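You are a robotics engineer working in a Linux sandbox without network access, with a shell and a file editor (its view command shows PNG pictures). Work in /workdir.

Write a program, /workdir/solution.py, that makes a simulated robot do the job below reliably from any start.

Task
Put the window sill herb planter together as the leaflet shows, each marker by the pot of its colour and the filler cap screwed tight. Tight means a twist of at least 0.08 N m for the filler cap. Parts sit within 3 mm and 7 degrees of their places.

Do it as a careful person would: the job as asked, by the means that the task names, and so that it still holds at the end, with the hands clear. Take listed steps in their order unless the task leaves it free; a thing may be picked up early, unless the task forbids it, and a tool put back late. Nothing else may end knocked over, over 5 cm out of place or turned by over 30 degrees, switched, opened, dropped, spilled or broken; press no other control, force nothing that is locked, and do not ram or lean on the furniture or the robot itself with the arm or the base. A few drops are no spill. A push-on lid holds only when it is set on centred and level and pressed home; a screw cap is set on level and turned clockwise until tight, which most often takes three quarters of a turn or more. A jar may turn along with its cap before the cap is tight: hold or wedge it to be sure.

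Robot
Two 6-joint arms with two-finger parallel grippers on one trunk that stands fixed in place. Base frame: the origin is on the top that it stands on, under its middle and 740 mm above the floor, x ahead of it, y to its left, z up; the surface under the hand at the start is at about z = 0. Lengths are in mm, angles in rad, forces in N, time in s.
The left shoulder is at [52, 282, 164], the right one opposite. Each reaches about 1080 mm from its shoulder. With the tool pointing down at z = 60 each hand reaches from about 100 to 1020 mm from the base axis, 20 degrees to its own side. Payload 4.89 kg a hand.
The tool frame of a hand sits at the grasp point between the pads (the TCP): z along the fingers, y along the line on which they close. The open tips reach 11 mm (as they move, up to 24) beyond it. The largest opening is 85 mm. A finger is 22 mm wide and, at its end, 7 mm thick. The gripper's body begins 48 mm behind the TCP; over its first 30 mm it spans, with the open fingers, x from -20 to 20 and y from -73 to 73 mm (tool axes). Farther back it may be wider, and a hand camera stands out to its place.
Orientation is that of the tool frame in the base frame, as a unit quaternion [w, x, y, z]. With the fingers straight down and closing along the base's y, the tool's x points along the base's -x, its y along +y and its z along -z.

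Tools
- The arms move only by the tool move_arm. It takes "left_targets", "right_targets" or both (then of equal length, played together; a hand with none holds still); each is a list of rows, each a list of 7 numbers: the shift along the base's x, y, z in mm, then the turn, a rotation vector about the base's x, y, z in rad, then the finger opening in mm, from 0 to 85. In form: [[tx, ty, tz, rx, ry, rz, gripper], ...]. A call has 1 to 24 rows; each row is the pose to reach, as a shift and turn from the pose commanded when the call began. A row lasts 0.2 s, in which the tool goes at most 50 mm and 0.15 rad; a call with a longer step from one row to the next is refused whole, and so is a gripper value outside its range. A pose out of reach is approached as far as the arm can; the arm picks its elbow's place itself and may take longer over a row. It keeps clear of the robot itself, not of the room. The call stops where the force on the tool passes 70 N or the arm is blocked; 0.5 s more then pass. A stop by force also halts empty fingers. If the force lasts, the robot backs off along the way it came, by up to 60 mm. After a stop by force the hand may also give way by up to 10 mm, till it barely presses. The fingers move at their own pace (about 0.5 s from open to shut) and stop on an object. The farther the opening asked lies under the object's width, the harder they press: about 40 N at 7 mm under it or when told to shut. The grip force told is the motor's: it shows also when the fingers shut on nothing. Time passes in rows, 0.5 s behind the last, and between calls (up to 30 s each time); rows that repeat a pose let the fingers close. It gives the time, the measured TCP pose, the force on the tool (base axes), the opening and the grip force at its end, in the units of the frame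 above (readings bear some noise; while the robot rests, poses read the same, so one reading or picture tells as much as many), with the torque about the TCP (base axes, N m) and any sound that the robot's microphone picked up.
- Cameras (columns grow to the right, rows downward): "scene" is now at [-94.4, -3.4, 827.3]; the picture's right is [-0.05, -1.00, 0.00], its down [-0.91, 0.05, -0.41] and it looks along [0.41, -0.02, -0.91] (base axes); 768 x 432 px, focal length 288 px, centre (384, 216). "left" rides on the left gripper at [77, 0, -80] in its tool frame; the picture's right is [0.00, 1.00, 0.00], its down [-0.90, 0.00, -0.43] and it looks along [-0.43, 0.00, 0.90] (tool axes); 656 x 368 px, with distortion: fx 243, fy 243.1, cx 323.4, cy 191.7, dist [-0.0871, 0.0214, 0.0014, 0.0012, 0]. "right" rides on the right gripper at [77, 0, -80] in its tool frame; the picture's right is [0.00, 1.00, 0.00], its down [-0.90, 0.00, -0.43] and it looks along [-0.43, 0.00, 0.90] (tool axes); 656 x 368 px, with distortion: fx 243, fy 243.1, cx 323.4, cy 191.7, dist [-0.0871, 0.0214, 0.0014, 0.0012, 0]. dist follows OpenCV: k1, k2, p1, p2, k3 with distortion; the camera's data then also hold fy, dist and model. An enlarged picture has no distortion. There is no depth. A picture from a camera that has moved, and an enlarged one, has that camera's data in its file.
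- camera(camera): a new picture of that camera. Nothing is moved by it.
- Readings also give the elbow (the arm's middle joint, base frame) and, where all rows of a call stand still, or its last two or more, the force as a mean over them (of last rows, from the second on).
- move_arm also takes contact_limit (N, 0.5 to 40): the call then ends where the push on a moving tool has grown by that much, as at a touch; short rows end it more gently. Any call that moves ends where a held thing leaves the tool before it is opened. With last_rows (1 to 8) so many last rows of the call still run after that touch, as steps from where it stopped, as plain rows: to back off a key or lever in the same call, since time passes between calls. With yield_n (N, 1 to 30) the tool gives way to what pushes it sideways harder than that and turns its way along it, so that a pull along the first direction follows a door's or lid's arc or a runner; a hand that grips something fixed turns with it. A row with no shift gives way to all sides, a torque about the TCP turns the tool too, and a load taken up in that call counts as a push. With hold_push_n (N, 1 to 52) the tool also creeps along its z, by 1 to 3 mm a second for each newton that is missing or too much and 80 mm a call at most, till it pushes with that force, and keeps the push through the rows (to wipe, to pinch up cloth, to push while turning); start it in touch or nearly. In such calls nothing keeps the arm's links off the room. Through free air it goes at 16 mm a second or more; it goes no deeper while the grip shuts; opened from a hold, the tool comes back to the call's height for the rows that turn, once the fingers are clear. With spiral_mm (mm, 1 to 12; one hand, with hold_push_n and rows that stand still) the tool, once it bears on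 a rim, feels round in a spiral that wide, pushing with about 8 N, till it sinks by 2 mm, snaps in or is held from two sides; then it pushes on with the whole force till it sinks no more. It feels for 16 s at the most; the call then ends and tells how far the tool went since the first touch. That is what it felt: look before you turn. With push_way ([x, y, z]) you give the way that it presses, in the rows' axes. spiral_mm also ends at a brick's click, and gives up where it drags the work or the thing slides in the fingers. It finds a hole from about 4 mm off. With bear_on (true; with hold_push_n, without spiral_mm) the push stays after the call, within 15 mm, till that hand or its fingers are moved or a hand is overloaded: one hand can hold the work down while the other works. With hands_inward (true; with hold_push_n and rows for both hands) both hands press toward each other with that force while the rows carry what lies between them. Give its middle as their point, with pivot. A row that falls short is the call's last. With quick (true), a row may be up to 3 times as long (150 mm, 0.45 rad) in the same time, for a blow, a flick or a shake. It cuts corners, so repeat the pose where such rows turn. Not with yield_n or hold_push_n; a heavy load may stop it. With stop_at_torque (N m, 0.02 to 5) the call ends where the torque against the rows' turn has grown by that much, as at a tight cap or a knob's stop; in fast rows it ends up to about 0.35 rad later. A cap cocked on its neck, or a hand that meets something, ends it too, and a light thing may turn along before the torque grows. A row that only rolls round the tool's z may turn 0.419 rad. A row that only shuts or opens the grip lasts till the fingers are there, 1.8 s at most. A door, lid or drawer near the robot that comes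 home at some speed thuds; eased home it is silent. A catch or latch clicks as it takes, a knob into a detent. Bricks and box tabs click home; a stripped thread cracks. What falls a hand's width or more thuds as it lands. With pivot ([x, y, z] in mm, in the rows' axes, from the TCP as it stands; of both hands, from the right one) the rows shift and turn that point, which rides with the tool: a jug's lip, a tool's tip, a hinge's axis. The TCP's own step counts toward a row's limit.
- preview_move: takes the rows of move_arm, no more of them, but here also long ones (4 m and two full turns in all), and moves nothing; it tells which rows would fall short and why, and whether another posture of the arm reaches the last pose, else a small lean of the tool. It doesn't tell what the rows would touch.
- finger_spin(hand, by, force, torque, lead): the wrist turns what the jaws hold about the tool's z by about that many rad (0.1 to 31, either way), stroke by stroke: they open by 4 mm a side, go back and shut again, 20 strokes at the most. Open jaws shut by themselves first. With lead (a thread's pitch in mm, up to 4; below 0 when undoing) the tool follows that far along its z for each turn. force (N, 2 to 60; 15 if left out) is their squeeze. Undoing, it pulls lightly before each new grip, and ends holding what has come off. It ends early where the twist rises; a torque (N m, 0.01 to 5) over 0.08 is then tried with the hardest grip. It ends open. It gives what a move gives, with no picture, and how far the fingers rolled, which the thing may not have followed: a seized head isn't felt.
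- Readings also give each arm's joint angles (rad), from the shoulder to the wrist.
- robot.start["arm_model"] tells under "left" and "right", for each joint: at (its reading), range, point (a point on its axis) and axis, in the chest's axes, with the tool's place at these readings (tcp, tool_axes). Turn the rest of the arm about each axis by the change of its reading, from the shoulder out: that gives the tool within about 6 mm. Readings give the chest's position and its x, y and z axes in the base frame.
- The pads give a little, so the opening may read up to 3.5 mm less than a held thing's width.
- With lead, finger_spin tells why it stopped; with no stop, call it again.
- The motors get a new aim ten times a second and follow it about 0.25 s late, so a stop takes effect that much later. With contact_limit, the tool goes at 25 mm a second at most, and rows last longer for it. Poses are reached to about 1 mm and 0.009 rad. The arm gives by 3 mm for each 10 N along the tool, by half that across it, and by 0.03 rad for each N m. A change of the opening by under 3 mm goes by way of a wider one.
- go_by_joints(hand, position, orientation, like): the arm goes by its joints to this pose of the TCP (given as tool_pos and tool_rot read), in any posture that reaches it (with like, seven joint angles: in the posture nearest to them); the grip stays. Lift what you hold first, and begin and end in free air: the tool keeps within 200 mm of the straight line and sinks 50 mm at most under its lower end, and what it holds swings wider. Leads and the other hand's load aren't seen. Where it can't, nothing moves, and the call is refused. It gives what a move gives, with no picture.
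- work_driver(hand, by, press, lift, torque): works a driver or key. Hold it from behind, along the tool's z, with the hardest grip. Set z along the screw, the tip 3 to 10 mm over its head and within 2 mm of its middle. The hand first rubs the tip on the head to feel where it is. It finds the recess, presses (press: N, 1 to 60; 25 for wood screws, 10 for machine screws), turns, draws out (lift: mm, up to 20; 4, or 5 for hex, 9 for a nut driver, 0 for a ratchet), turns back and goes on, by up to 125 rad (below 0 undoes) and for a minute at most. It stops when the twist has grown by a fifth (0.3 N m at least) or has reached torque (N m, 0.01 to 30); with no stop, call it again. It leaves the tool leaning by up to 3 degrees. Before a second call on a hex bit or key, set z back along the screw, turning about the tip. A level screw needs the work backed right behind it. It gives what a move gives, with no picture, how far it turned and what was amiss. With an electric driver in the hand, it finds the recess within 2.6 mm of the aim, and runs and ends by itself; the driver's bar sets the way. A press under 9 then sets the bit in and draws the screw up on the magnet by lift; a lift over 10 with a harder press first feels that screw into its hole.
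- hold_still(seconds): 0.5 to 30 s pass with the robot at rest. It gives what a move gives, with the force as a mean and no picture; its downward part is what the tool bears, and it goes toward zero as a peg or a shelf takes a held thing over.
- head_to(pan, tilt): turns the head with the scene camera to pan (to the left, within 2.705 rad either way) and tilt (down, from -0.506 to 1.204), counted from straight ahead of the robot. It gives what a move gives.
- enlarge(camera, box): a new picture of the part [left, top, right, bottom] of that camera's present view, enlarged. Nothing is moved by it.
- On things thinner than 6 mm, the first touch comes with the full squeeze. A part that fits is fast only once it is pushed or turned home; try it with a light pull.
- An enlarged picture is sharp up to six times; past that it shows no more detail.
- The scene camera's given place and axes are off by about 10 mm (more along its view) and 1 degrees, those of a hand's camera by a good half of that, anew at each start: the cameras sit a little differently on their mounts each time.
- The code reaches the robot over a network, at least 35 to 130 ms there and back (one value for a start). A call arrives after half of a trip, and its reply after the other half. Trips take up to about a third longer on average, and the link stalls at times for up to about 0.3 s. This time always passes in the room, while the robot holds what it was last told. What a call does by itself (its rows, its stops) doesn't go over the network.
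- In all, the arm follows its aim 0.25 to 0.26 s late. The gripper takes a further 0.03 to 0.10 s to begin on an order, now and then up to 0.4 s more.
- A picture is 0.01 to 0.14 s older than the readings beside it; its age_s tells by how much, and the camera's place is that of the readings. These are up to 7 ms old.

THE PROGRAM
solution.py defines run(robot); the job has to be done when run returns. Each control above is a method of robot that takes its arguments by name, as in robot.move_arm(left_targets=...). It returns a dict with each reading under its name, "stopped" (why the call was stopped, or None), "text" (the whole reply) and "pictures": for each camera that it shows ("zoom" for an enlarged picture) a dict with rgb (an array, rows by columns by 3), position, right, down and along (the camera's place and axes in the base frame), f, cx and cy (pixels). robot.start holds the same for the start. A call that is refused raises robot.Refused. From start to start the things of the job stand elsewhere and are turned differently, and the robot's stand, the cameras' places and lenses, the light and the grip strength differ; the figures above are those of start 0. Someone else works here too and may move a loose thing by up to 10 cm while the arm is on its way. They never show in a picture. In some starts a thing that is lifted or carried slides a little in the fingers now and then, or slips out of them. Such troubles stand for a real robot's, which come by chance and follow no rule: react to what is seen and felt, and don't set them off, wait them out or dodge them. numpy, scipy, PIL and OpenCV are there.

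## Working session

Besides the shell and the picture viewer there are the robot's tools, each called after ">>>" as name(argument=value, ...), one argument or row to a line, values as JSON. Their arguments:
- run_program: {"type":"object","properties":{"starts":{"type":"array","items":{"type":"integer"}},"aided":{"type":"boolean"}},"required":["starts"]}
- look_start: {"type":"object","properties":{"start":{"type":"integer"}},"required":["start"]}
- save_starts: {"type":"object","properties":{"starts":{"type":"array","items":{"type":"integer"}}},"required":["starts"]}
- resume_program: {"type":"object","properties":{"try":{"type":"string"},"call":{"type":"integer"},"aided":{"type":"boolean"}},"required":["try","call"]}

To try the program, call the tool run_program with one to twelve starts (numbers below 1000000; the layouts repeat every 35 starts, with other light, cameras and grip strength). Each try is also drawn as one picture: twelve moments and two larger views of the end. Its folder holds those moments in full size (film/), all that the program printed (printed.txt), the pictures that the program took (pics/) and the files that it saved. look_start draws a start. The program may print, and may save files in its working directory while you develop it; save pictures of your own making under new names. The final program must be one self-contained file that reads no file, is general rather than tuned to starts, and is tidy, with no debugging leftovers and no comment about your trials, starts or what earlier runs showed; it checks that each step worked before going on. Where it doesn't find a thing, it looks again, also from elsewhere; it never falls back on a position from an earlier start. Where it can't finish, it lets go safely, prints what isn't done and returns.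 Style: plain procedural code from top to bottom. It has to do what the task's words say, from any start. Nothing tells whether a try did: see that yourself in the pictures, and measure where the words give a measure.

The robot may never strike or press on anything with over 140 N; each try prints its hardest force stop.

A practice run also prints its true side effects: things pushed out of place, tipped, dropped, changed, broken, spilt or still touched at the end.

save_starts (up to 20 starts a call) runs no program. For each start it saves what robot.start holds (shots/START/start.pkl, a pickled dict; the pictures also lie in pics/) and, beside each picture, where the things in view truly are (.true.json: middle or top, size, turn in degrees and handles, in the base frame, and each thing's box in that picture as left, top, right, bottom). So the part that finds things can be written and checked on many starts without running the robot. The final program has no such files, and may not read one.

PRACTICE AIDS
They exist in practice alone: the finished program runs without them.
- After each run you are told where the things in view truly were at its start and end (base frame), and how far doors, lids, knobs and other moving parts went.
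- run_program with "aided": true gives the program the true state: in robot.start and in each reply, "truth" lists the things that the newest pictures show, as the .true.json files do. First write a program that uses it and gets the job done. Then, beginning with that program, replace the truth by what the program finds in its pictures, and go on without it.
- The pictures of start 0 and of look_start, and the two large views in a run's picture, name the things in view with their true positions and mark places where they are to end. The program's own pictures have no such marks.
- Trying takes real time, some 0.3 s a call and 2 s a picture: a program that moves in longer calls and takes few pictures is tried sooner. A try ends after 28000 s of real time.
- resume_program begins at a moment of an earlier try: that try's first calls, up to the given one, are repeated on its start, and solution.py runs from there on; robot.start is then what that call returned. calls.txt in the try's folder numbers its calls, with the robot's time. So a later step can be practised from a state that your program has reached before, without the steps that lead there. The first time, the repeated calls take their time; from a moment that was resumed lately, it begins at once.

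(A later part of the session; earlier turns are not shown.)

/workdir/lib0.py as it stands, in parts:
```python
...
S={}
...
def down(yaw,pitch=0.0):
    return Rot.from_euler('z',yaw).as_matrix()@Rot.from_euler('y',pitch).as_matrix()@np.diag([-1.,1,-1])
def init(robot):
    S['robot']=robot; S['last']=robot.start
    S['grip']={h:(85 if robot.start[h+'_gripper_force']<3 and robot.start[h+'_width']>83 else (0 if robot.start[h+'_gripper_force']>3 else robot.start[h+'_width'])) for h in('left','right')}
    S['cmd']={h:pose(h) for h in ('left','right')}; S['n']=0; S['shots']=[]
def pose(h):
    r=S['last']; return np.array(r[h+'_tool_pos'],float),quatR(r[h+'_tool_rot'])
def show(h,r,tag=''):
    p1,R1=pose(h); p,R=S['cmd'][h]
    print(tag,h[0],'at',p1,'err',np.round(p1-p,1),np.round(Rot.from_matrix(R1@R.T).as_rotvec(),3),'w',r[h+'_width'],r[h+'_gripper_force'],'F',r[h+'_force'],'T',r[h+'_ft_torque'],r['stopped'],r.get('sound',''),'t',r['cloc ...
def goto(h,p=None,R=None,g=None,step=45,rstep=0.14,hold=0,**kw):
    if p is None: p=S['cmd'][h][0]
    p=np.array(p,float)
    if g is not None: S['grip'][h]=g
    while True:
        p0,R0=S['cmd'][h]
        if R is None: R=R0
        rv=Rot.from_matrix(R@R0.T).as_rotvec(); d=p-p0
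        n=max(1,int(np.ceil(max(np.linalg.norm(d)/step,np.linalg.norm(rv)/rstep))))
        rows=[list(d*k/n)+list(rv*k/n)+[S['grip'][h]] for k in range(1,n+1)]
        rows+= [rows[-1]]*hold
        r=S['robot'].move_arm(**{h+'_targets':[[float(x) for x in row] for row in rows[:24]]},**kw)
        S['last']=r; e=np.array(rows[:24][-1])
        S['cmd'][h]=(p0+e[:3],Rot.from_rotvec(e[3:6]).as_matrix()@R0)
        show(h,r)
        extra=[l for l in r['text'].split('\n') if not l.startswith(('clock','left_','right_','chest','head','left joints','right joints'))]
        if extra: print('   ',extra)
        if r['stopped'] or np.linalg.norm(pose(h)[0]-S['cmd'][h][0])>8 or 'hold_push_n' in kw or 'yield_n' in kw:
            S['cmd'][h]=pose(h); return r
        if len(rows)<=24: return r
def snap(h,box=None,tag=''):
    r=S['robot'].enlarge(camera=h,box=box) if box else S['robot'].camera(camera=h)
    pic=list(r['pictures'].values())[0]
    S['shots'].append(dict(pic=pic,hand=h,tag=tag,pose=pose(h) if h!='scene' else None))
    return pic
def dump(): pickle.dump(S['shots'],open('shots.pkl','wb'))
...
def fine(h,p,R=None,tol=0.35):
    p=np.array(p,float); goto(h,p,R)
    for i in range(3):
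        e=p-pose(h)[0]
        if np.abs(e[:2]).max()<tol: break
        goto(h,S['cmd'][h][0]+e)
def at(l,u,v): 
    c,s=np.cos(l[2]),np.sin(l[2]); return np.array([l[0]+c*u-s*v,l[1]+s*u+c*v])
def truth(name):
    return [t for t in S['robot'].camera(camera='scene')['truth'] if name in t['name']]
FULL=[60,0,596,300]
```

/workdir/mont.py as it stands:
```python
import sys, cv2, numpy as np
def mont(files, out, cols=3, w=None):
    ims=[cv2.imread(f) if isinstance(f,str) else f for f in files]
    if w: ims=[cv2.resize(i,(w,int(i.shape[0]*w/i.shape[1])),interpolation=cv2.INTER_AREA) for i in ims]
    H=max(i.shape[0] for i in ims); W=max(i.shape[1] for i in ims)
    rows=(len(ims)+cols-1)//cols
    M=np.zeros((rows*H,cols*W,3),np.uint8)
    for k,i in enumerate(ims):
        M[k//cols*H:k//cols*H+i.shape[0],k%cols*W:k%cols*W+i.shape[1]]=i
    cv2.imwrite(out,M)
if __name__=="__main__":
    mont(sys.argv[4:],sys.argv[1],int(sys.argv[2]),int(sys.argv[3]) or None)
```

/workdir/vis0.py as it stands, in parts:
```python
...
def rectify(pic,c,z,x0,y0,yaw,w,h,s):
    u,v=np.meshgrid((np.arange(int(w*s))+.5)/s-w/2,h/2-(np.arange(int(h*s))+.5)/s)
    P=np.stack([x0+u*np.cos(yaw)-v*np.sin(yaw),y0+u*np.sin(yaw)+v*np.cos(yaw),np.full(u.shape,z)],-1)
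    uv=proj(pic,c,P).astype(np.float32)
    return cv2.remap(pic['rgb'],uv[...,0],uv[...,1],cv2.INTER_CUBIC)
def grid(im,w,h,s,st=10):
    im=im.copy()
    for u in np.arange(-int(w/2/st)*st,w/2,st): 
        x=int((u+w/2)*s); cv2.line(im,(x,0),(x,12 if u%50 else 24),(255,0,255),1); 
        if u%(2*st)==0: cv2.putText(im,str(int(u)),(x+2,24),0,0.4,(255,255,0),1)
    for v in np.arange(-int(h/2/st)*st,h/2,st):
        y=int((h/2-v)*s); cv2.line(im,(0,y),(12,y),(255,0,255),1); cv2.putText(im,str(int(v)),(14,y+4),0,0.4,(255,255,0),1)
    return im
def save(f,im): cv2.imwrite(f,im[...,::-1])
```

View /workdir/v/m1.png

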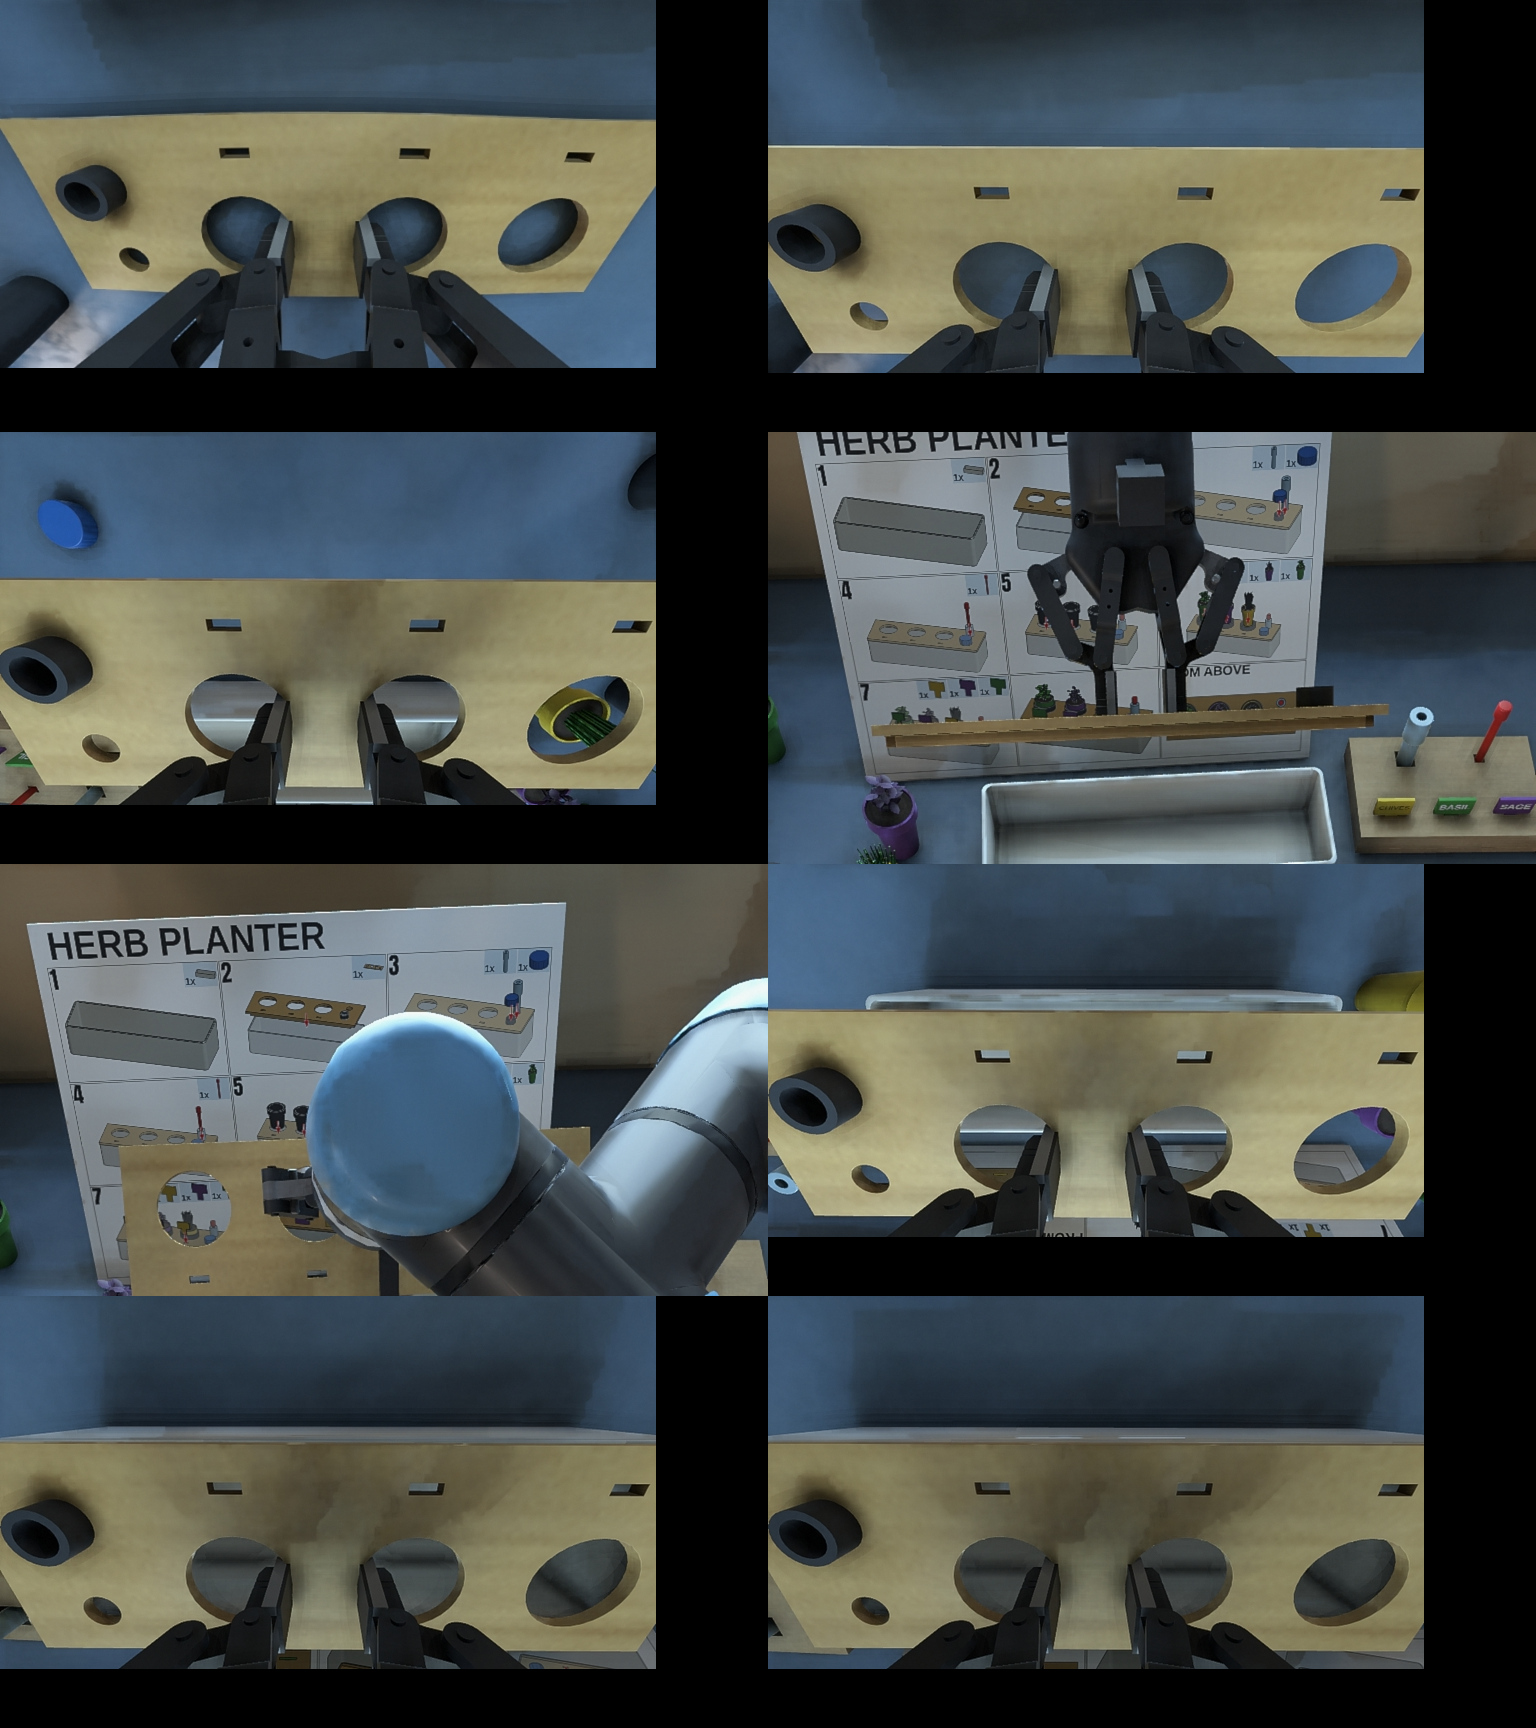

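```bash
cd /workdir; cat lib0.py > solution.py; cat >> solution.py <<'EOF'
def say(h,r):
    S['last']=r; S['cmd'][h]=pose(h); show(h,r)
    print('   ',[l for l in r['text'].split('\n') if not l.startswith(('clock','left_','right_','chest','head','left joints','right joints'))])
def tr_(n):
    for t in truth(n): print('TRUE',{k:v for k,v in t.items() if k not in('box','size')})
def side(h,tag):
    goto(h,[300,-20 if h=='right' else 20,300],down(0)); goto(h,[300,0,300],down(0,0.9)); snap('scene',[330,90,430,160],tag); goto(h,None,down(0))
def run(robot):
    init(robot)
    h='right'
    L=[387.3,-38,np.radians(-88.7)]
    S['cmd'][h]=(np.array([398,-46.9,85.6]),S['cmd'][h][1])
    goto(h,hold=4,hold_push_n=15)
    goto(h,g=55); goto(h,[398,-46,150]); goto(h,[420,-38,200],down(0)); snap(h,FULL,'lidon'); tr_('lid')
    goto(h,[202,-221,150],g=60); snap(h,[240,80,400,200],'cap')
    fine(h,[202,-221,50]); goto(h,[*S['cmd'][h][0][:2],28],step=10); goto(h,g=0)
    goto(h,[202,-221,130]); snap(h,[240,140,400,260],'capheld')
    side(h,'cap')
    n=at(L,113,-20)
    goto(h,[*n,150]); fine(h,[*n,118]); snap(h,[240,140,400,260],'capheld')
    goto(h,[*S['cmd'][h][0][:2],98],step=3,contact_limit=6); tr_('cap')
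    for i in range(2):
        r=robot.finger_spin(hand=h,by=9,force=20,torque=0.15,lead=3); say(h,r); tr_('cap'); tr_('trough')
    goto(h,g=50); goto(h,[*n,190]); snap(h,[220,60,440,200],'capon')
    H=[442,-310,np.radians(-91.7)]
    t=at(H,-35.3,31)
    goto(h,[*t,190],g=45); fine(h,[*t,120]); goto(h,[*S['cmd'][h][0][:2],96],step=10); goto(h,g=0)
    goto(h,[*t,190],step=20); snap(h,[240,110,400,260],'tubeheld')
    side(h,'tube')
    n=at(L,113,26)
    goto(h,[*n,190]); fine(h,[*n,166]); snap(h,[240,110,400,260],'tubeheld')
    goto(h,[*S['cmd'][h][0][:2],100],step=5,contact_limit=8); tr_('tube')
    dump()
EOF
```

```text
(no output)
```

>>> resume_program(
  try="005_start0",
  call=27,
  aided=true,
)

```text
start 0: the program ran to its end; ended at 106 s after 52 calls; force stops 0; side effects: hp gauge is still touched; picture: runs/006_start0/film.png
truly, at the start (base frame, mm): planter trough middle [387.0, -38.0, 33.0], turned -89.0 degrees; planter lid middle [219.0, 8.0, 13.0], turned 86.0 degrees; wick cup middle [161.0, 225.0, 30.0], turned -105.0 degrees; basil pot middle [525.0, 325.0, 51.0], turned 157.0 degrees; basil marker middle [412.0, -309.0, 30.0], turned -92.0 degrees; wick cup middle [339.0, 291.0, 30.0], turned -142.0 degrees; sage pot middle [414.0, 193.0, 51.0], turned -56.0 degrees; sage marker middle [411.0, -364.0, 30.0], turned -92.0 degrees; wick cup middle [62.0, 230.0, 30.0], turned 79.0 degrees; chives pot middle [335.0, 189.0, 54.0], turned -5.0 degrees; chives marker middle [414.0, -254.0, 30.0], turned -92.0 degrees; gauge tube middle [473.0, -276.0, 49.0], turned -92.0 degrees; float stick middle [471.0, -346.0, 56.0], turned -92.0 degrees; filler cap middle [202.0, -221.0, 8.0], turned -102.0 degrees; leaflet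 middle [585.0, 21.0, 133.0], turned -88.0 degrees; parts holder middle [442.0, -310.0, 14.0], turned -92.0 degrees
truly, at the end (base frame, mm): planter trough middle [387.0, -39.0, 33.0], turned -89.0 degrees; planter lid middle [386.0, -39.0, 72.0], turned -89.0 degrees; wick cup middle [161.0, 225.0, 30.0], turned -105.0 degrees; basil pot middle [525.0, 325.0, 51.0], turned 157.0 degrees; basil marker middle [412.0, -309.0, 30.0], turned -92.0 degrees; wick cup middle [339.0, 291.0, 30.0], turned -142.0 degrees; sage pot middle [414.0, 193.0, 51.0], turned -56.0 degrees; sage marker middle [411.0, -364.0, 30.0], turned -92.0 degrees; wick cup middle [62.0, 230.0, 30.0], turned 79.0 degrees; chives pot middle [335.0, 189.0, 54.0], turned -5.0 degrees; chives marker middle [414.0, -254.0, 30.0], turned -92.0 degrees; gauge tube middle [414.0, -152.0, 60.0], turned -142.0 degrees; float stick middle [471.0, -346.0, 56.0], turned -92.0 degrees; filler cap middle [367.0, -150.0, 87.0], turned 123.0 degrees; parts holder middle [442.0, -310.0, 14.0], turned -92.0 degrees; leaflet middle [585.0, 21.0, 133.0], turned -88.0 degrees
-146.0, 88.0], 'yaw': 123.0, 'tilt': 28, 'foot_top_z': [73.0, 104.0]}
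TRUE {'name': 'planter trough', 'centre': [387.0, -38.0, 33.0], 'yaw': -89.0, 'tilt': 0, 'foot_top_z': [0.0, 66.0]}
 r at [ 370.3 -150.6  126.2] err [ 0.7  0.  -0.2] [0. 0. 0.] w 50.3 0.1 F [-0.3, -0.4, 0.2] T [0.0, 0.02, 0.0] None  t 83.9
 r at [ 370.6 -149.7  189.6] err [ 0.7  1.7 -0.4] [ 0.001 -0.002  0.   ] w 50.3 0.0 F [-0.4, -0.1, -0.7] T [-0.02, -0.02, -0.01] None  t 84.9
 r at [ 473.8 -276.   189.4] err [-0.2 -0.4 -0.6] [0.002 0.001 0.   ] w 45.4 0.1 F [-0.7, 0.2, -1.3] T [0.0, 0.03, -0.02] None  t 86.6
 r at [ 474.  -275.8  119.7] err [-0.  -0.2 -0.3] [-0.001  0.002 -0.   ] w 45.4 0.1 F [-0.2, 1.1, 0.6] T [0.01, 0.03, 0.02] None  t 87.7
 r at [ 474.8 -276.    95.7] err [ 0.8 -0.4 -0.3] [0. 0. 0.] w 45.4 0.0 F [0.1, -0.6, 0.9] T [-0.02, -0.01, -0.01] None  t 88.9
 r at [ 474.8 -276.    95.9] err [ 0.8 -0.4 -0.1] [0. 0. 0.] w 20.4 39.7 F [0.3, 0.8, 0.5] T [0.01, 0.02, -0.01] None  t 89.9
 r at [ 473.4 -276.3  191.2] err [-0.6 -0.7  1.2] [0. 0. 0.] w 20.4 39.7 F [0.1, 0.0, -0.8] T [0.02, 0.0, -0.01] None  t 91.8
 r at [301.9 -21.1 299.9] err [ 1.9 -1.1 -0.1] [ 0.004  0.002 -0.002] w 20.4 39.7 F [0.8, 0.5, -0.5] T [-0.03, -0.01, 0.0] None  t 94.3
 r at [301.5  -0.3 300.2] err [ 1.5 -0.3  0.2] [ 0.002 -0.002  0.004] w 20.4 39.3 F [0.5, 0.1, -1.1] T [0.02, 0.01, 0.01] None  t 96.3
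 r at [301.3   0.1 299.7] err [ 1.3  0.1 -0.3] [-0.002 -0.     0.   ] w 20.4 39.9 F [0.0, 0.4, -0.5] T [0.03, 0.0, 0.0] None  t 98.5
 r at [ 418.2 -148.7  190. ] err [2.3 1.7 0. ] [0.    0.002 0.   ] w 20.4 40.1 F [-0.3, 0.3, -0.5] T [0.02, -0.03, 0.01] None  t 100.1
 r at [ 417.  -148.3  166.8] err [1.1 2.1 0.8] [-0.002  0.002  0.   ] w 20.4 39.8 F [-0.1, 1.2, -0.5] T [-0.04, -0.01, 0.0] None  t 100.9
 r at [ 415.8 -150.7  165.8] err [1.1 1.8 0.6] [-0.002 -0.     0.   ] w 20.4 39.6 F [-0.2, -0.9, 0.0] T [-0.04, -0.01, -0.03] None  t 101.8
 r at [ 415.3 -152.1  106.7] err [0.6 0.4 6.7] [-0.002  0.002  0.   ] w 20.2 39.8 F [0.3, 1.2, 0.6] T [0.0, -0.02, 0.0] stopped in row 14 (right hand): the force on the tool changed by as much as was asked; the commanded pose now lies on the row's line, as far along as the tool got  t 105.5
    ["stopped in row 14 (right hand): the force on the tool changed by as much as was asked; the commanded pose now lies on the row's line, as far along as the tool got"]
TRUE {'name': 'gauge tube', 'centre': [414.0, -152.0, 60.0], 'yaw': -142.0, 'tilt': 0, 'foot_top_z': [19.0, 100.0]}
```

```bash
cd /workdir; head -36 runs/006_start0/printed.txt | cut -c1-330; python3 mont.py v/m1.png 3 500 $(ls runs/006_start0/pics/*zoom.png | grep -v 000_); ls runs/006_start0/pics/*zoom.png
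```

```text
 r at [398.1 -45.8  85.7] err [0.1 1.1 0.1] [-0.     0.002  0.   ] w 30.3 40.1 F [-5.3, -2.4, 11.9] T [0.04, 0.02, 0.08] None  t 34.6
 r at [398.  -45.8  85.6] err [-0.1  0.  -0.1] [0. 0. 0.] w 55.9 0.1 F [-0.8, -0.5, -0.8] T [0.0, 0.01, -0.04] None  t 36.1
 r at [399.  -47.9 145. ] err [ 1.  -1.9 -5. ] [ 0.    -0.002 -0.   ] w 55.9 0.0 F [0.0, 0.3, -0.1] T [0.0, 0.02, 0.0] None  t 37.1
 r at [422.3 -38.1 194.9] err [ 2.3 -0.1 -5.1] [ 0.002 -0.002  0.002] w 55.9 0.1 F [0.1, -0.6, -0.1] T [-0.01, 0.02, 0.02] None  t 38.1
TRUE {'name': 'planter lid', 'centre': [388.0, -38.0, 72.0], 'yaw': -89.0, 'tilt': 0, 'foot_top_z': [59.0, 84.0]}
 r at [ 204.  -220.6  143.9] err [ 2.   0.4 -6.1] [ 0.006 -0.008  0.   ] w 60.6 0.0 F [-1.0, 0.2, 1.0] T [-0.04, -0.01, -0.03] None  t 40.5
 r at [ 205.  -222.2   42.9] err [ 3.  -1.2 -7.1] [-0.     0.     0.002] w 60.6 0.1 F [-0.4, 0.4, -0.9] T [0.0, 0.0, 0.01] None  t 41.9
 r at [ 201.1 -220.    50.8] err [ 2.1 -0.2 -6.3] [ 0.002 -0.004  0.002] w 60.6 0.0 F [0.7, 0.1, -0.8] T [-0.02, 0.03, 0.03] None  t 42.7
 r at [ 201.1 -221.4   50.5] err [ 1.2 -0.6 -5.8] [ 0.002 -0.002  0.002] w 60.6 0.0 F [0.2, 0.2, 0.5] T [-0.03, 0.03, 0.02] None  t 43.5
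 r at [ 202.1 -221.5   49.3] err [ 1.3 -1.1 -6.5] [ 0.002 -0.002  0.002] w 60.6 0.0 F [-0.3, -0.5, 0.4] T [0.02, 0.0, 0.01] None  t 44.4
 r at [ 202.3 -221.3   33.9] err [ 1.5 -0.9  5.9] [ 0.002 -0.002  0.002] w 60.6 0.0 F [0.5, 0.0, 0.7] T [-0.01, 0.03, 0.0] None  t 45.6
    ["right hand out of reach, approached as far as the arm can: row 3 (row 3: the arm would meet the robot's body; short by 12.0 mm and 0.0 rad)"]
 r at [ 202.2 -221.    34.3] err [ 1.4 -0.6  6.3] [-0.    -0.004  0.002] w 31.3 39.4 F [0.5, -0.5, 4.1] T [-0.03, 0.05, -0.01] None  t 47.1
 r at [ 201.3 -220.9  137.1] err [-0.7  0.1  7.1] [ 0.002 -0.004  0.002] w 31.3 39.5 F [0.0, -0.7, -0.7] T [0.01, 0.03, 0.02] None  t 48.3
 r at [300.5 -18.2 306.1] err [0.5 1.8 6.1] [ 0.    -0.004  0.002] w 31.3 39.9 F [0.8, 0.9, -0.5] T [0.0, 0.02, -0.01] None  t 50.5
 r at [301.1   0.8 307.5] err [1.1 0.8 7.5] [ 0.    -0.005 -0.004] w 31.3 40.1 F [0.2, -0.5, 0.3] T [0.0, -0.02, -0.03] None  t 52.5
 r at [300.7   0.1 306.8] err [0.7 0.1 6.8] [-0.    -0.    -0.004] w 31.3 38.3 F [0.8, 0.6, 0.1] T [-0.01, 0.0, 0.0] None  t 54.7
 r at [ 370.3 -152.8  155.5] err [ 0.4 -1.4  5.5] [-0.     0.002 -0.004] w 31.3 38.6 F [0.5, 0.2, 0.9] T [0.02, -0.03, 0.01] None  t 56.3
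 r at [ 371.  -152.9  123.1] err [ 1.1 -1.5  5.1] [-0.    -0.    -0.002] w 31.3 38.5 F [0.7, -0.7, 0.4] T [0.03, -0.01, -0.02] None  t 57.1
 r at [ 370.2 -151.   118.7] err [ 1.5 -1.1  5.8] [-0.     0.002 -0.002] w 31.3 38.6 F [0.0, -0.5, 0.0] T [0.02, 0.03, -0.02] None  t 58.0
 r at [ 370.2 -151.1  118.5] err [ 1.8 -0.7  6.3] [-0.    -0.    -0.002] w 31.3 38.4 F [-0.1, 0.2, 2.2] T [-0.01, 0.0, 0.02] None  t 58.8
 r at [ 369.4 -151.1  118.5] err [ 1.  -0.7 20.5] [-0.    -0.004 -0.002] w 31.3 38.2 F [0.1, 0.1, 0.1] T [-0.01, -0.01, 0.01] stopped in row 3 (right hand): the force on the tool changed by as much as was asked; the commanded pose now lies on the row's line, as far along as the tool got  t 60.0
    ["stopped in row 3 (right hand): the force on the tool changed by as much as was asked; the commanded pose now lies on the row's line, as far along as the tool got"]
TRUE {'name': 'filler cap', 'centre': [370.0, -151.0, 92.0], 'yaw': -102.0, 'tilt': 1, 'foot_top_z': [84.0, 100.0]}
 r at [ 369.6 -150.6  126.4] err [0. 0. 0.] [0. 0. 0.] w 0.1 32.5 F [0.1, 0.4, 0.8] T [0.01, -0.01, -0.03] the grip shut on nothing  t 80.2
    ['fingers rolled: 2.269', 'strokes: 2', 'stopped: the grip shut on nothing']
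TRUE {'name': 'filler cap', 'centre': [366.0, -146.0, 88.0], 'yaw': 123.0, 'tilt': 28, 'foot_top_z': [72.0, 104.0]}
TRUE {'name': 'planter trough', 'centre': [387.0, -38.0, 33.0], 'yaw': -89.0, 'tilt': 0, 'foot_top_z': [0.0, 66.0]}
 r at [ 369.6 -150.6  126.4] err [0. 0. 0.] [0. 0. 0.] w 0.1 32.0 F [0.4, 0.2, 1.6] T [0.02, -0.01, 0.0] the jaws are shut, and hold nothing  t 82.6
    ['fingers rolled: 0.0', 'strokes: 0', 'stopped: the jaws are shut, and hold nothing']
TRUE {'name': 'filler cap', 'centre': [366.0, -146.0, 88.0], 'yaw': 123.0, 'tilt': 28, 'foot_top_z': [73.0, 104.0]}
TRUE {'name': 'planter trough', 'centre': [387.0, -38.0, 33.0], 'yaw': -89.0, 'tilt': 0, 'foot_top_z': [0.0, 66.0]}
 r at [ 370.3 -150.6  126.2] err [ 0.7  0.  -0.2] [0. 0. 0.] w 50.3 0.1 F [-0.3, -0.4, 0.2] T [0.0, 0.02, 0.0] None  t 83.9
 r at [ 370.6 -149.7  189.6] err [ 0.7  1.7 -0.4] [ 0.001 -0.002  0.   ] w 50.3 0.0 F [-0.4, -0.1, -0.7] T [-0.02, -0.02, -0.01] None  t 84.9
 r at [ 473.8 -276.   189.4] err [-0.2 -0.4 -0.6] [0.002 0.001 0.   ] w 45.4 0.1 F [-0.7, 0.2, -1.3] T [0.0, 0.03, -0.02] None  t 86.6
 r at [ 474.  -275.8  119.7] err [-0.  -0.2 -0.3] [-0.001  0.002 -0.   ] w 45.4 0.1 F [-0.2, 1.1, 0.6] T [0.01, 0.03, 0.02] None  t 87.7
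runs/006_start0/pics/039_zoom.png
runs/006_start0/pics/042_zoom.png
runs/006_start0/pics/051_zoom.png
runs/006_start0/pics/055_zoom.png
runs/006_start0/pics/062_zoom.png
runs/006_start0/pics/074_zoom.png
runs/006_start0/pics/081_zoom.png
runs/006_start0/pics/085_zoom.png
runs/006_start0/pics/091_zoom.png
```

View /workdir/v/m1.png

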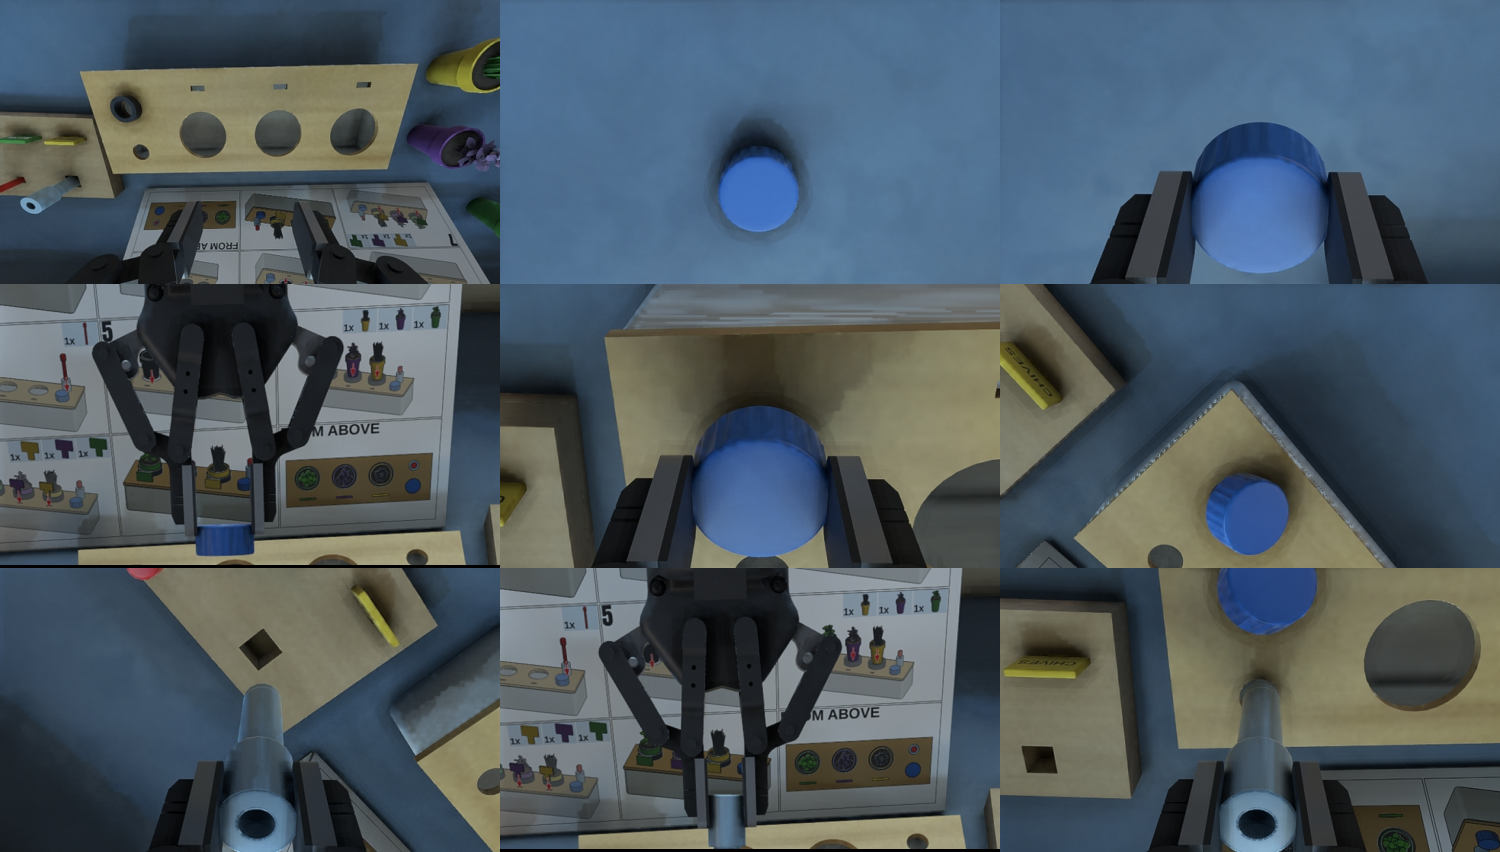

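```bash
cd /workdir; cat > t5.py <<'EOF'
from vis0 import *
sh=pickle.load(open('runs/004_start0/shots.pkl','rb'))
x=pickle.load(open('cal0.pkl','rb')); c=x[4:10]
def at(l,u,v): 
    c,s=np.cos(l[2]),np.sin(l[2]); return np.array([l[0]+c*u-s*v,l[1]+s*u+c*v])
p=at(x,113,-20)
a=grid(rectify(sh[13]['pic'],c,25,*p,x[2],40,40,10),40,40,10,2)
b=grid(rectify(sh[19]['pic'],c,16,202,-221,0,40,40,10),40,40,10,2)
d=grid(rectify(sh[18]['pic'],c,89,473,-276,0,40,40,10),40,40,10,2)
e=grid(rectify(sh[18]['pic'],c,103,471,-346,0,40,40,10),40,40,10,2)
save('v/m1.png',np.hstack([a,b,d,e]))
EOF
python3 t5.py
cat lib0.py > solution.py; cat >> solution.py <<'EOF'
def ok(h,p,R):
    p0,R0=pose(h)
    rv=Rot.from_matrix(R@R0.T).as_rotvec(); p=np.array(p,float)
    rows=[list(p-p0+[0,0,150])+list(rv)+[70],list(p-p0)+list(rv)+[70]]
    r=S['robot'].preview_move(**{h+'_targets':[[float(x) for x in row] for row in rows]})
    return r['text']
def run(robot):
    init(robot)
    goto('left',[400,420,330],down(0)); goto('right',[400,-420,330],down(0))
    t=time.time()
    for h,pts in (('right',[(202,-221,28),(74,-239,28),(135,-151,28),(182,-337,28),(161,-201,28),(128,-96,26),(189,-238,26),(62,230,66),(-13,90,66),(138,-40,66)]),('left',[(62,230,66),(-13,90,66),(138,-40,66),(95,238,66),(89,143,66),(161,225,66),(142,198,26),(194,320,66),(163,352,66),(128,-96,26),(74,-239,28),(202,-221,28)])):
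        for p in pts:
            for yaw in (-2.3,-1.57,-.8,0,.8,1.57,2.3,3.1):
                print(h,p,yaw,ok(h,p,down(yaw)))
    print(time.time()-t)
EOF
```

```text
(no output)
```

View /workdir/v/m1.png

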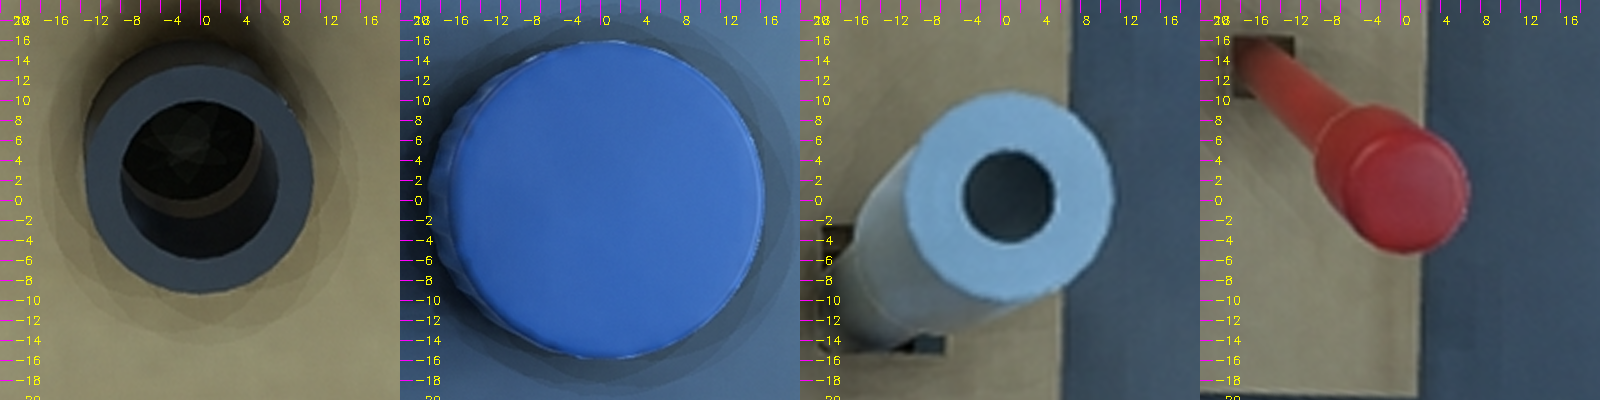

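>>> run_program(
  starts=[0],
  aided=true,
)

```text
start 0: the program ran to its end; ended at 25 s after 178 calls; force stops 0; side effects: none; picture: runs/007_start0/film.png
truly, at the start (base frame, mm): planter trough middle [387.0, -38.0, 33.0], turned -89.0 degrees; planter lid middle [219.0, 8.0, 13.0], turned 86.0 degrees; wick cup middle [161.0, 225.0, 30.0], turned -105.0 degrees; basil pot middle [525.0, 325.0, 51.0], turned 157.0 degrees; basil marker middle [412.0, -309.0, 30.0], turned -92.0 degrees; wick cup middle [339.0, 291.0, 30.0], turned -142.0 degrees; sage pot middle [414.0, 193.0, 51.0], turned -56.0 degrees; sage marker middle [411.0, -364.0, 30.0], turned -92.0 degrees; wick cup middle [62.0, 230.0, 30.0], turned 79.0 degrees; chives pot middle [335.0, 189.0, 54.0], turned -5.0 degrees; chives marker middle [414.0, -254.0, 30.0], turned -92.0 degrees; gauge tube middle [473.0, -276.0, 49.0], turned -92.0 degrees; float stick middle [471.0, -346.0, 56.0], turned -92.0 degrees; filler cap middle [202.0, -221.0, 8.0], turned -102.0 degrees; leaflet middle [585.0, 21.0, 133.0], turned -88.0 degrees; parts holder middle [442.0, -310.0, 14.0], turned -92.0 degrees
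truly, at the end (base frame, mm): planter trough middle [387.0, -38.0, 33.0], turned -89.0 degrees; planter lid middle [219.0, 8.0, 13.0], turned 86.0 degrees; wick cup middle [161.0, 225.0, 30.0], turned -105.0 degrees; basil pot middle [525.0, 325.0, 51.0], turned 157.0 degrees; basil marker middle [412.0, -309.0, 30.0], turned -92.0 degrees; wick cup middle [339.0, 291.0, 30.0], turned -142.0 degrees; sage pot middle [414.0, 193.0, 51.0], turned -56.0 degrees; sage marker middle [411.0, -364.0, 30.0], turned -92.0 degrees; wick cup middle [62.0, 230.0, 30.0], turned 79.0 degrees; chives pot middle [335.0, 189.0, 54.0], turned -5.0 degrees; chives marker middle [414.0, -254.0, 30.0], turned -92.0 degrees; gauge tube middle [473.0, -276.0, 49.0], turned -92.0 degrees; float stick middle [471.0, -346.0, 56.0], turned -92.0 degrees; filler cap middle [202.0, -221.0, 8.0], turned -102.0 degrees; door panel middle [296.0, 497.0, 74.0], turned -90.0 degrees; parts holder middle [442.0, -310.0, 14.0], turned -92.0 degrees
lear posture reaches the last pose from here)
left (74, -239, 28) 2.3 left hand would fall short: row 1, 2 (row 1: joint 6 at its end (1 is at the shoulder); short by 135.0 mm and 0.419 rad; no clear posture reaches the last pose from here)
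left (74, -239, 28) 3.1 left hand would fall short: row 1, 2 (row 1: joint 6 at its end (1 is at the shoulder); short by 251.0 mm and 1.047 rad; no clear posture reaches the last pose from here)
left (202, -221, 28) -2.3 left hand would fall short: row 2 (row 2: the arm would meet the other arm; short by 143.0 mm and 0.0 rad; no clear posture reaches the last pose from here; it does with the tool turned by [-0.262, -0.017, 0.0] rad about the base axes)
left (202, -221, 28) -1.57 left hand would fall short: row 1, 2 (row 1: the arm would meet the other arm; short by 27.0 mm and 0.07 rad; no clear posture reaches the last pose from here; it does with the tool turned by [-0.262, 0.0, 0.0] rad about the base axes)
left (202, -221, 28) -0.8 left hand would fall short: row 1, 2 (row 1: the arm would meet the other arm; short by 41.0 mm and 0.052 rad; no clear posture reaches the last pose from here; it does with the tool turned by [-0.367, 0.384, 0.0] rad about the base axes)
left (202, -221, 28) 0 left hand would fall short: row 1, 2 (row 1: the arm would meet the other arm; short by 9.0 mm and 0.0 rad; no clear posture reaches the last pose from here; it does with the tool turned by [-0.262, 0.0, 0.0] rad about the base axes)
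left (202, -221, 28) 0.8 left hand would fall short: row 1, 2 (row 1: the arm would meet the other arm; short by 27.0 mm and 0.035 rad; no clear posture reaches the last pose from here)
left (202, -221, 28) 1.57 left hand would fall short: row 1, 2 (row 1: the arm would meet the other arm; short by 21.0 mm and 0.052 rad; no clear posture reaches the last pose from here; it does with the tool turned by [-0.192, 0.192, 0.0] rad about the base axes)
left (202, -221, 28) 2.3 left hand would fall short: row 1, 2 (row 1: joint 6 at its end (1 is at the shoulder); short by 85.0 mm and 0.279 rad; no clear posture reaches the last pose from here; it does with the tool turned by [-0.524, 0.035, 0.0] rad about the base axes)
left (202, -221, 28) 3.1 left hand would fall short: row 1, 2 (row 1: joint 6 at its end (1 is at the shoulder); short by 203.0 mm and 0.925 rad; no clear posture reaches the last pose from here; it does with the tool turned by [-0.262, 0.017, 0.0] rad about the base axes)
50.085691928863525
```

```bash
cd /workdir; python3 - <<'EOF'
import re
out={}
for l in open('runs/007_start0/printed.txt'):
    m=re.match(r'(left|right) (\(.*?\)) (\S+) (.*)',l)
    if not m: continue
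    t=m.group(4)
    if 'short' not in t: s='OK'
    else:
        s=('B' if 'body' in t else 'J6' if 'joint 6' in t else 'O' if 'other arm' in t else 'J' if 'joint' in t else '?'+t[:80])+re.search(r'short: row ([\d, ]+)',t).group(1).replace(', ','').strip()+':'+re.search(r'short by (\d+)',t).group(1)
        if 'no clear' not in t: s+='*'
    out.setdefault((m.group(1),m.group(2)),[]).append(s)
for k,v in out.items(): print(k,v)
EOF
grep -v "no clear" runs/007_start0/printed.txt | cut -d' ' -f6- | sed 's/[-0-9.]\+/#/g' | sort | uniq -c | sort -rn | head
```

```text
('right', '(202, -221, 28)') ['OK', 'OK', 'OK', 'OK', 'OK', 'OK', 'B2:4', 'B2:4']
('right', '(74, -239, 28)') ['B12:143', 'B12:135', 'B12:106', 'B2:114', 'B12:109', 'B12:143', 'B12:141', 'B12:134']
('right', '(135, -151, 28)') ['J612:3*', 'OK', 'OK', 'OK', 'OK', 'OK', 'OK', 'OK']
('right', '(182, -337, 28)') ['B12:65', 'B12:56', 'B12:27', 'B12:39', 'B12:60', 'B12:66', 'B12:57', 'J612:44']
('right', '(161, -201, 28)') ['B2:6', 'B2:4', 'B2:4', 'OK', 'B2:4', 'B2:4', 'B2:6', 'B2:7']
('right', '(128, -96, 26)') ['J612:21*', 'OK', 'OK', 'OK', 'OK', 'OK', 'OK', 'OK']
('right', '(189, -238, 26)') ['B2:26', 'B2:23', 'B2:25', 'B2:45', 'B2:26', 'B2:24', 'B2:26', 'B2:27']
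('right', '(62, 230, 66)') ['J612:139', 'O12:107', 'O12:105', 'O12:102', 'O12:91', 'O12:69', 'O12:69', 'O12:91']
('right', '(-13, 90, 66)') ['J612:131', 'B12:103', 'B12:73', 'B12:113', 'B12:77', 'O12:11', 'B12:103', 'B12:32']
('right', '(138, -40, 66)') ['J612:34*', 'OK', 'OK', 'OK', 'OK', 'OK', 'OK', 'OK']
('left', '(62, 230, 66)') ['B12:97', 'B12:100', 'B2:86', 'B2:78', 'B12:72', 'B12:101', 'B12:98', 'J612:53']
('left', '(-13, 90, 66)') ['OK', 'OK', 'OK', 'B2:130', 'OK', 'B2:126', 'J612:80*', 'J612:148']
('left', '(138, -40, 66)') ['OK', 'OK', 'OK', 'OK', 'OK', 'OK', 'J612:56*', 'J612:144*']
('left', '(95, 238, 66)') ['B12:63', 'B12:61', 'B2:89', 'B2:78', 'B12:37', 'B12:65', 'B2:62', 'J612:40']
('left', '(89, 143, 66)') ['OK', 'OK', 'OK', 'OK', 'OK', 'OK', 'J612:21*', 'J612:87*']
('left', '(161, 225, 66)') ['OK', 'OK', 'B2:21', 'B2:16', 'OK', 'OK', 'OK', 'J612:33*']
('left', '(142, 198, 26)') ['B2:14', 'B2:16', 'B2:18', 'B2:18', 'B2:16', 'B2:16', 'B2:14', 'J612:50']
('left', '(194, 320, 66)') ['B2:151', 'B12:25', 'B12:21', 'B2:125', 'B2:146', 'B12:23', 'B12:26', 'B2:138']
('left', '(163, 352, 66)') ['B12:50', 'B12:65', 'B12:63', 'B12:52', 'B12:35', 'B12:50', 'B12:62', 'B12:63']
('left', '(128, -96, 26)') ['OK', 'OK', 'OK', 'OK', 'OK', 'OK', 'J612:76*', 'J612:172*']
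('left', '(74, -239, 28)') ['O12:71', 'O12:70', 'O12:115', 'O12:120', 'O12:106', 'O12:111', 'J612:135', 'J612:251']
('left', '(202, -221, 28)') ['O2:143', 'O12:27', 'O12:41', 'O12:9', 'O12:27', 'O12:21', 'J612:85', 'J612:203']
     55 every row is in reach
      8 left hand would fall short: row #, # (row #: joint # at its end (# is at the shoulder); short by # mm and # rad; another posture of the arm reaches the last pose)
      3 right hand would fall short: row #, # (row #: joint # at its end (# is at the shoulder); short by # mm and # rad; another posture of the arm reaches the last pose)
      1 #] err [# # #] [# #  #   ] w # # F [#, #, #] T [#, #, #] None  t #
      1 #  #] err [# # #] [ # #  #   ] w # # F [#, #, #] T [#, #, #] None  t #
      1 #
```

```bash
cd /workdir; python3 - <<'EOF'
s=open('lib0.py').read()
s=s.replace("""            S['cmd'][h]=pose(h); return r
""","""            S['cmd'][h]=pose(h); return r
        if np.linalg.norm(pose(h)[0]-S['cmd'][h][0])>3 and np.linalg.norm(r[h+'_force'])<4: S['cmd'][h]=(pose(h)[0],S['cmd'][h][1])
""")
s+='''
def say(h,r):
    S['last']=r; S['cmd'][h]=pose(h); show(h,r)
    print('   ',[l for l in r['text'].split('\\n') if not l.startswith(('clock','left_','right_','chest','head','left joints','right joints'))])
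def tr_(n):
    for t in truth(n): print('TRUE',{k:v for k,v in t.items() if k not in('box','size')})
def side(h,tag):
    goto(h,[300,-20 if h=='right' else 20,300],down(0)); goto(h,[260,0,380],down(0,0.9)); snap('scene',[320,70,448,142],tag); goto(h,[300,0,300],down(0))
def dz(h,z,**kw): return goto(h,S['cmd'][h][0]+[0,0,z-pose(h)[0][2]],**kw)
'''
open('lib0.py','w').write(s)
EOF
cat lib0.py > solution.py; cat >> solution.py <<'EOF'
def run(robot):
    init(robot)
    h='right'
    L=[387.6,-38,np.radians(-88.7)]
    goto(h,g=55); goto(h,[398,-46,150]); goto(h,[420,-38,200],down(0))
    goto(h,[202,-221,150],g=60)
    fine(h,[202.5,-221,50]); dz(h,27,step=10); goto(h,g=0)
    goto(h,[202,-221,130]); snap(h,[240,140,400,260],'capheld')
    n=at(L,113,-18)
    goto(h,[*n,150]); fine(h,[*n,115]); snap(h,[240,140,400,260],'capheld')
    dz(h,95,step=3,contact_limit=6); tr_('cap')
    for i in range(2):
        r=robot.finger_spin(hand=h,by=9,force=20,torque=0.15,lead=3); say(h,r); tr_('cap'); tr_('trough')
    goto(h,g=50); goto(h,[*n,190]); snap(h,[220,60,440,200],'capon')
    dump()
EOF
```

```text
(no output)
```

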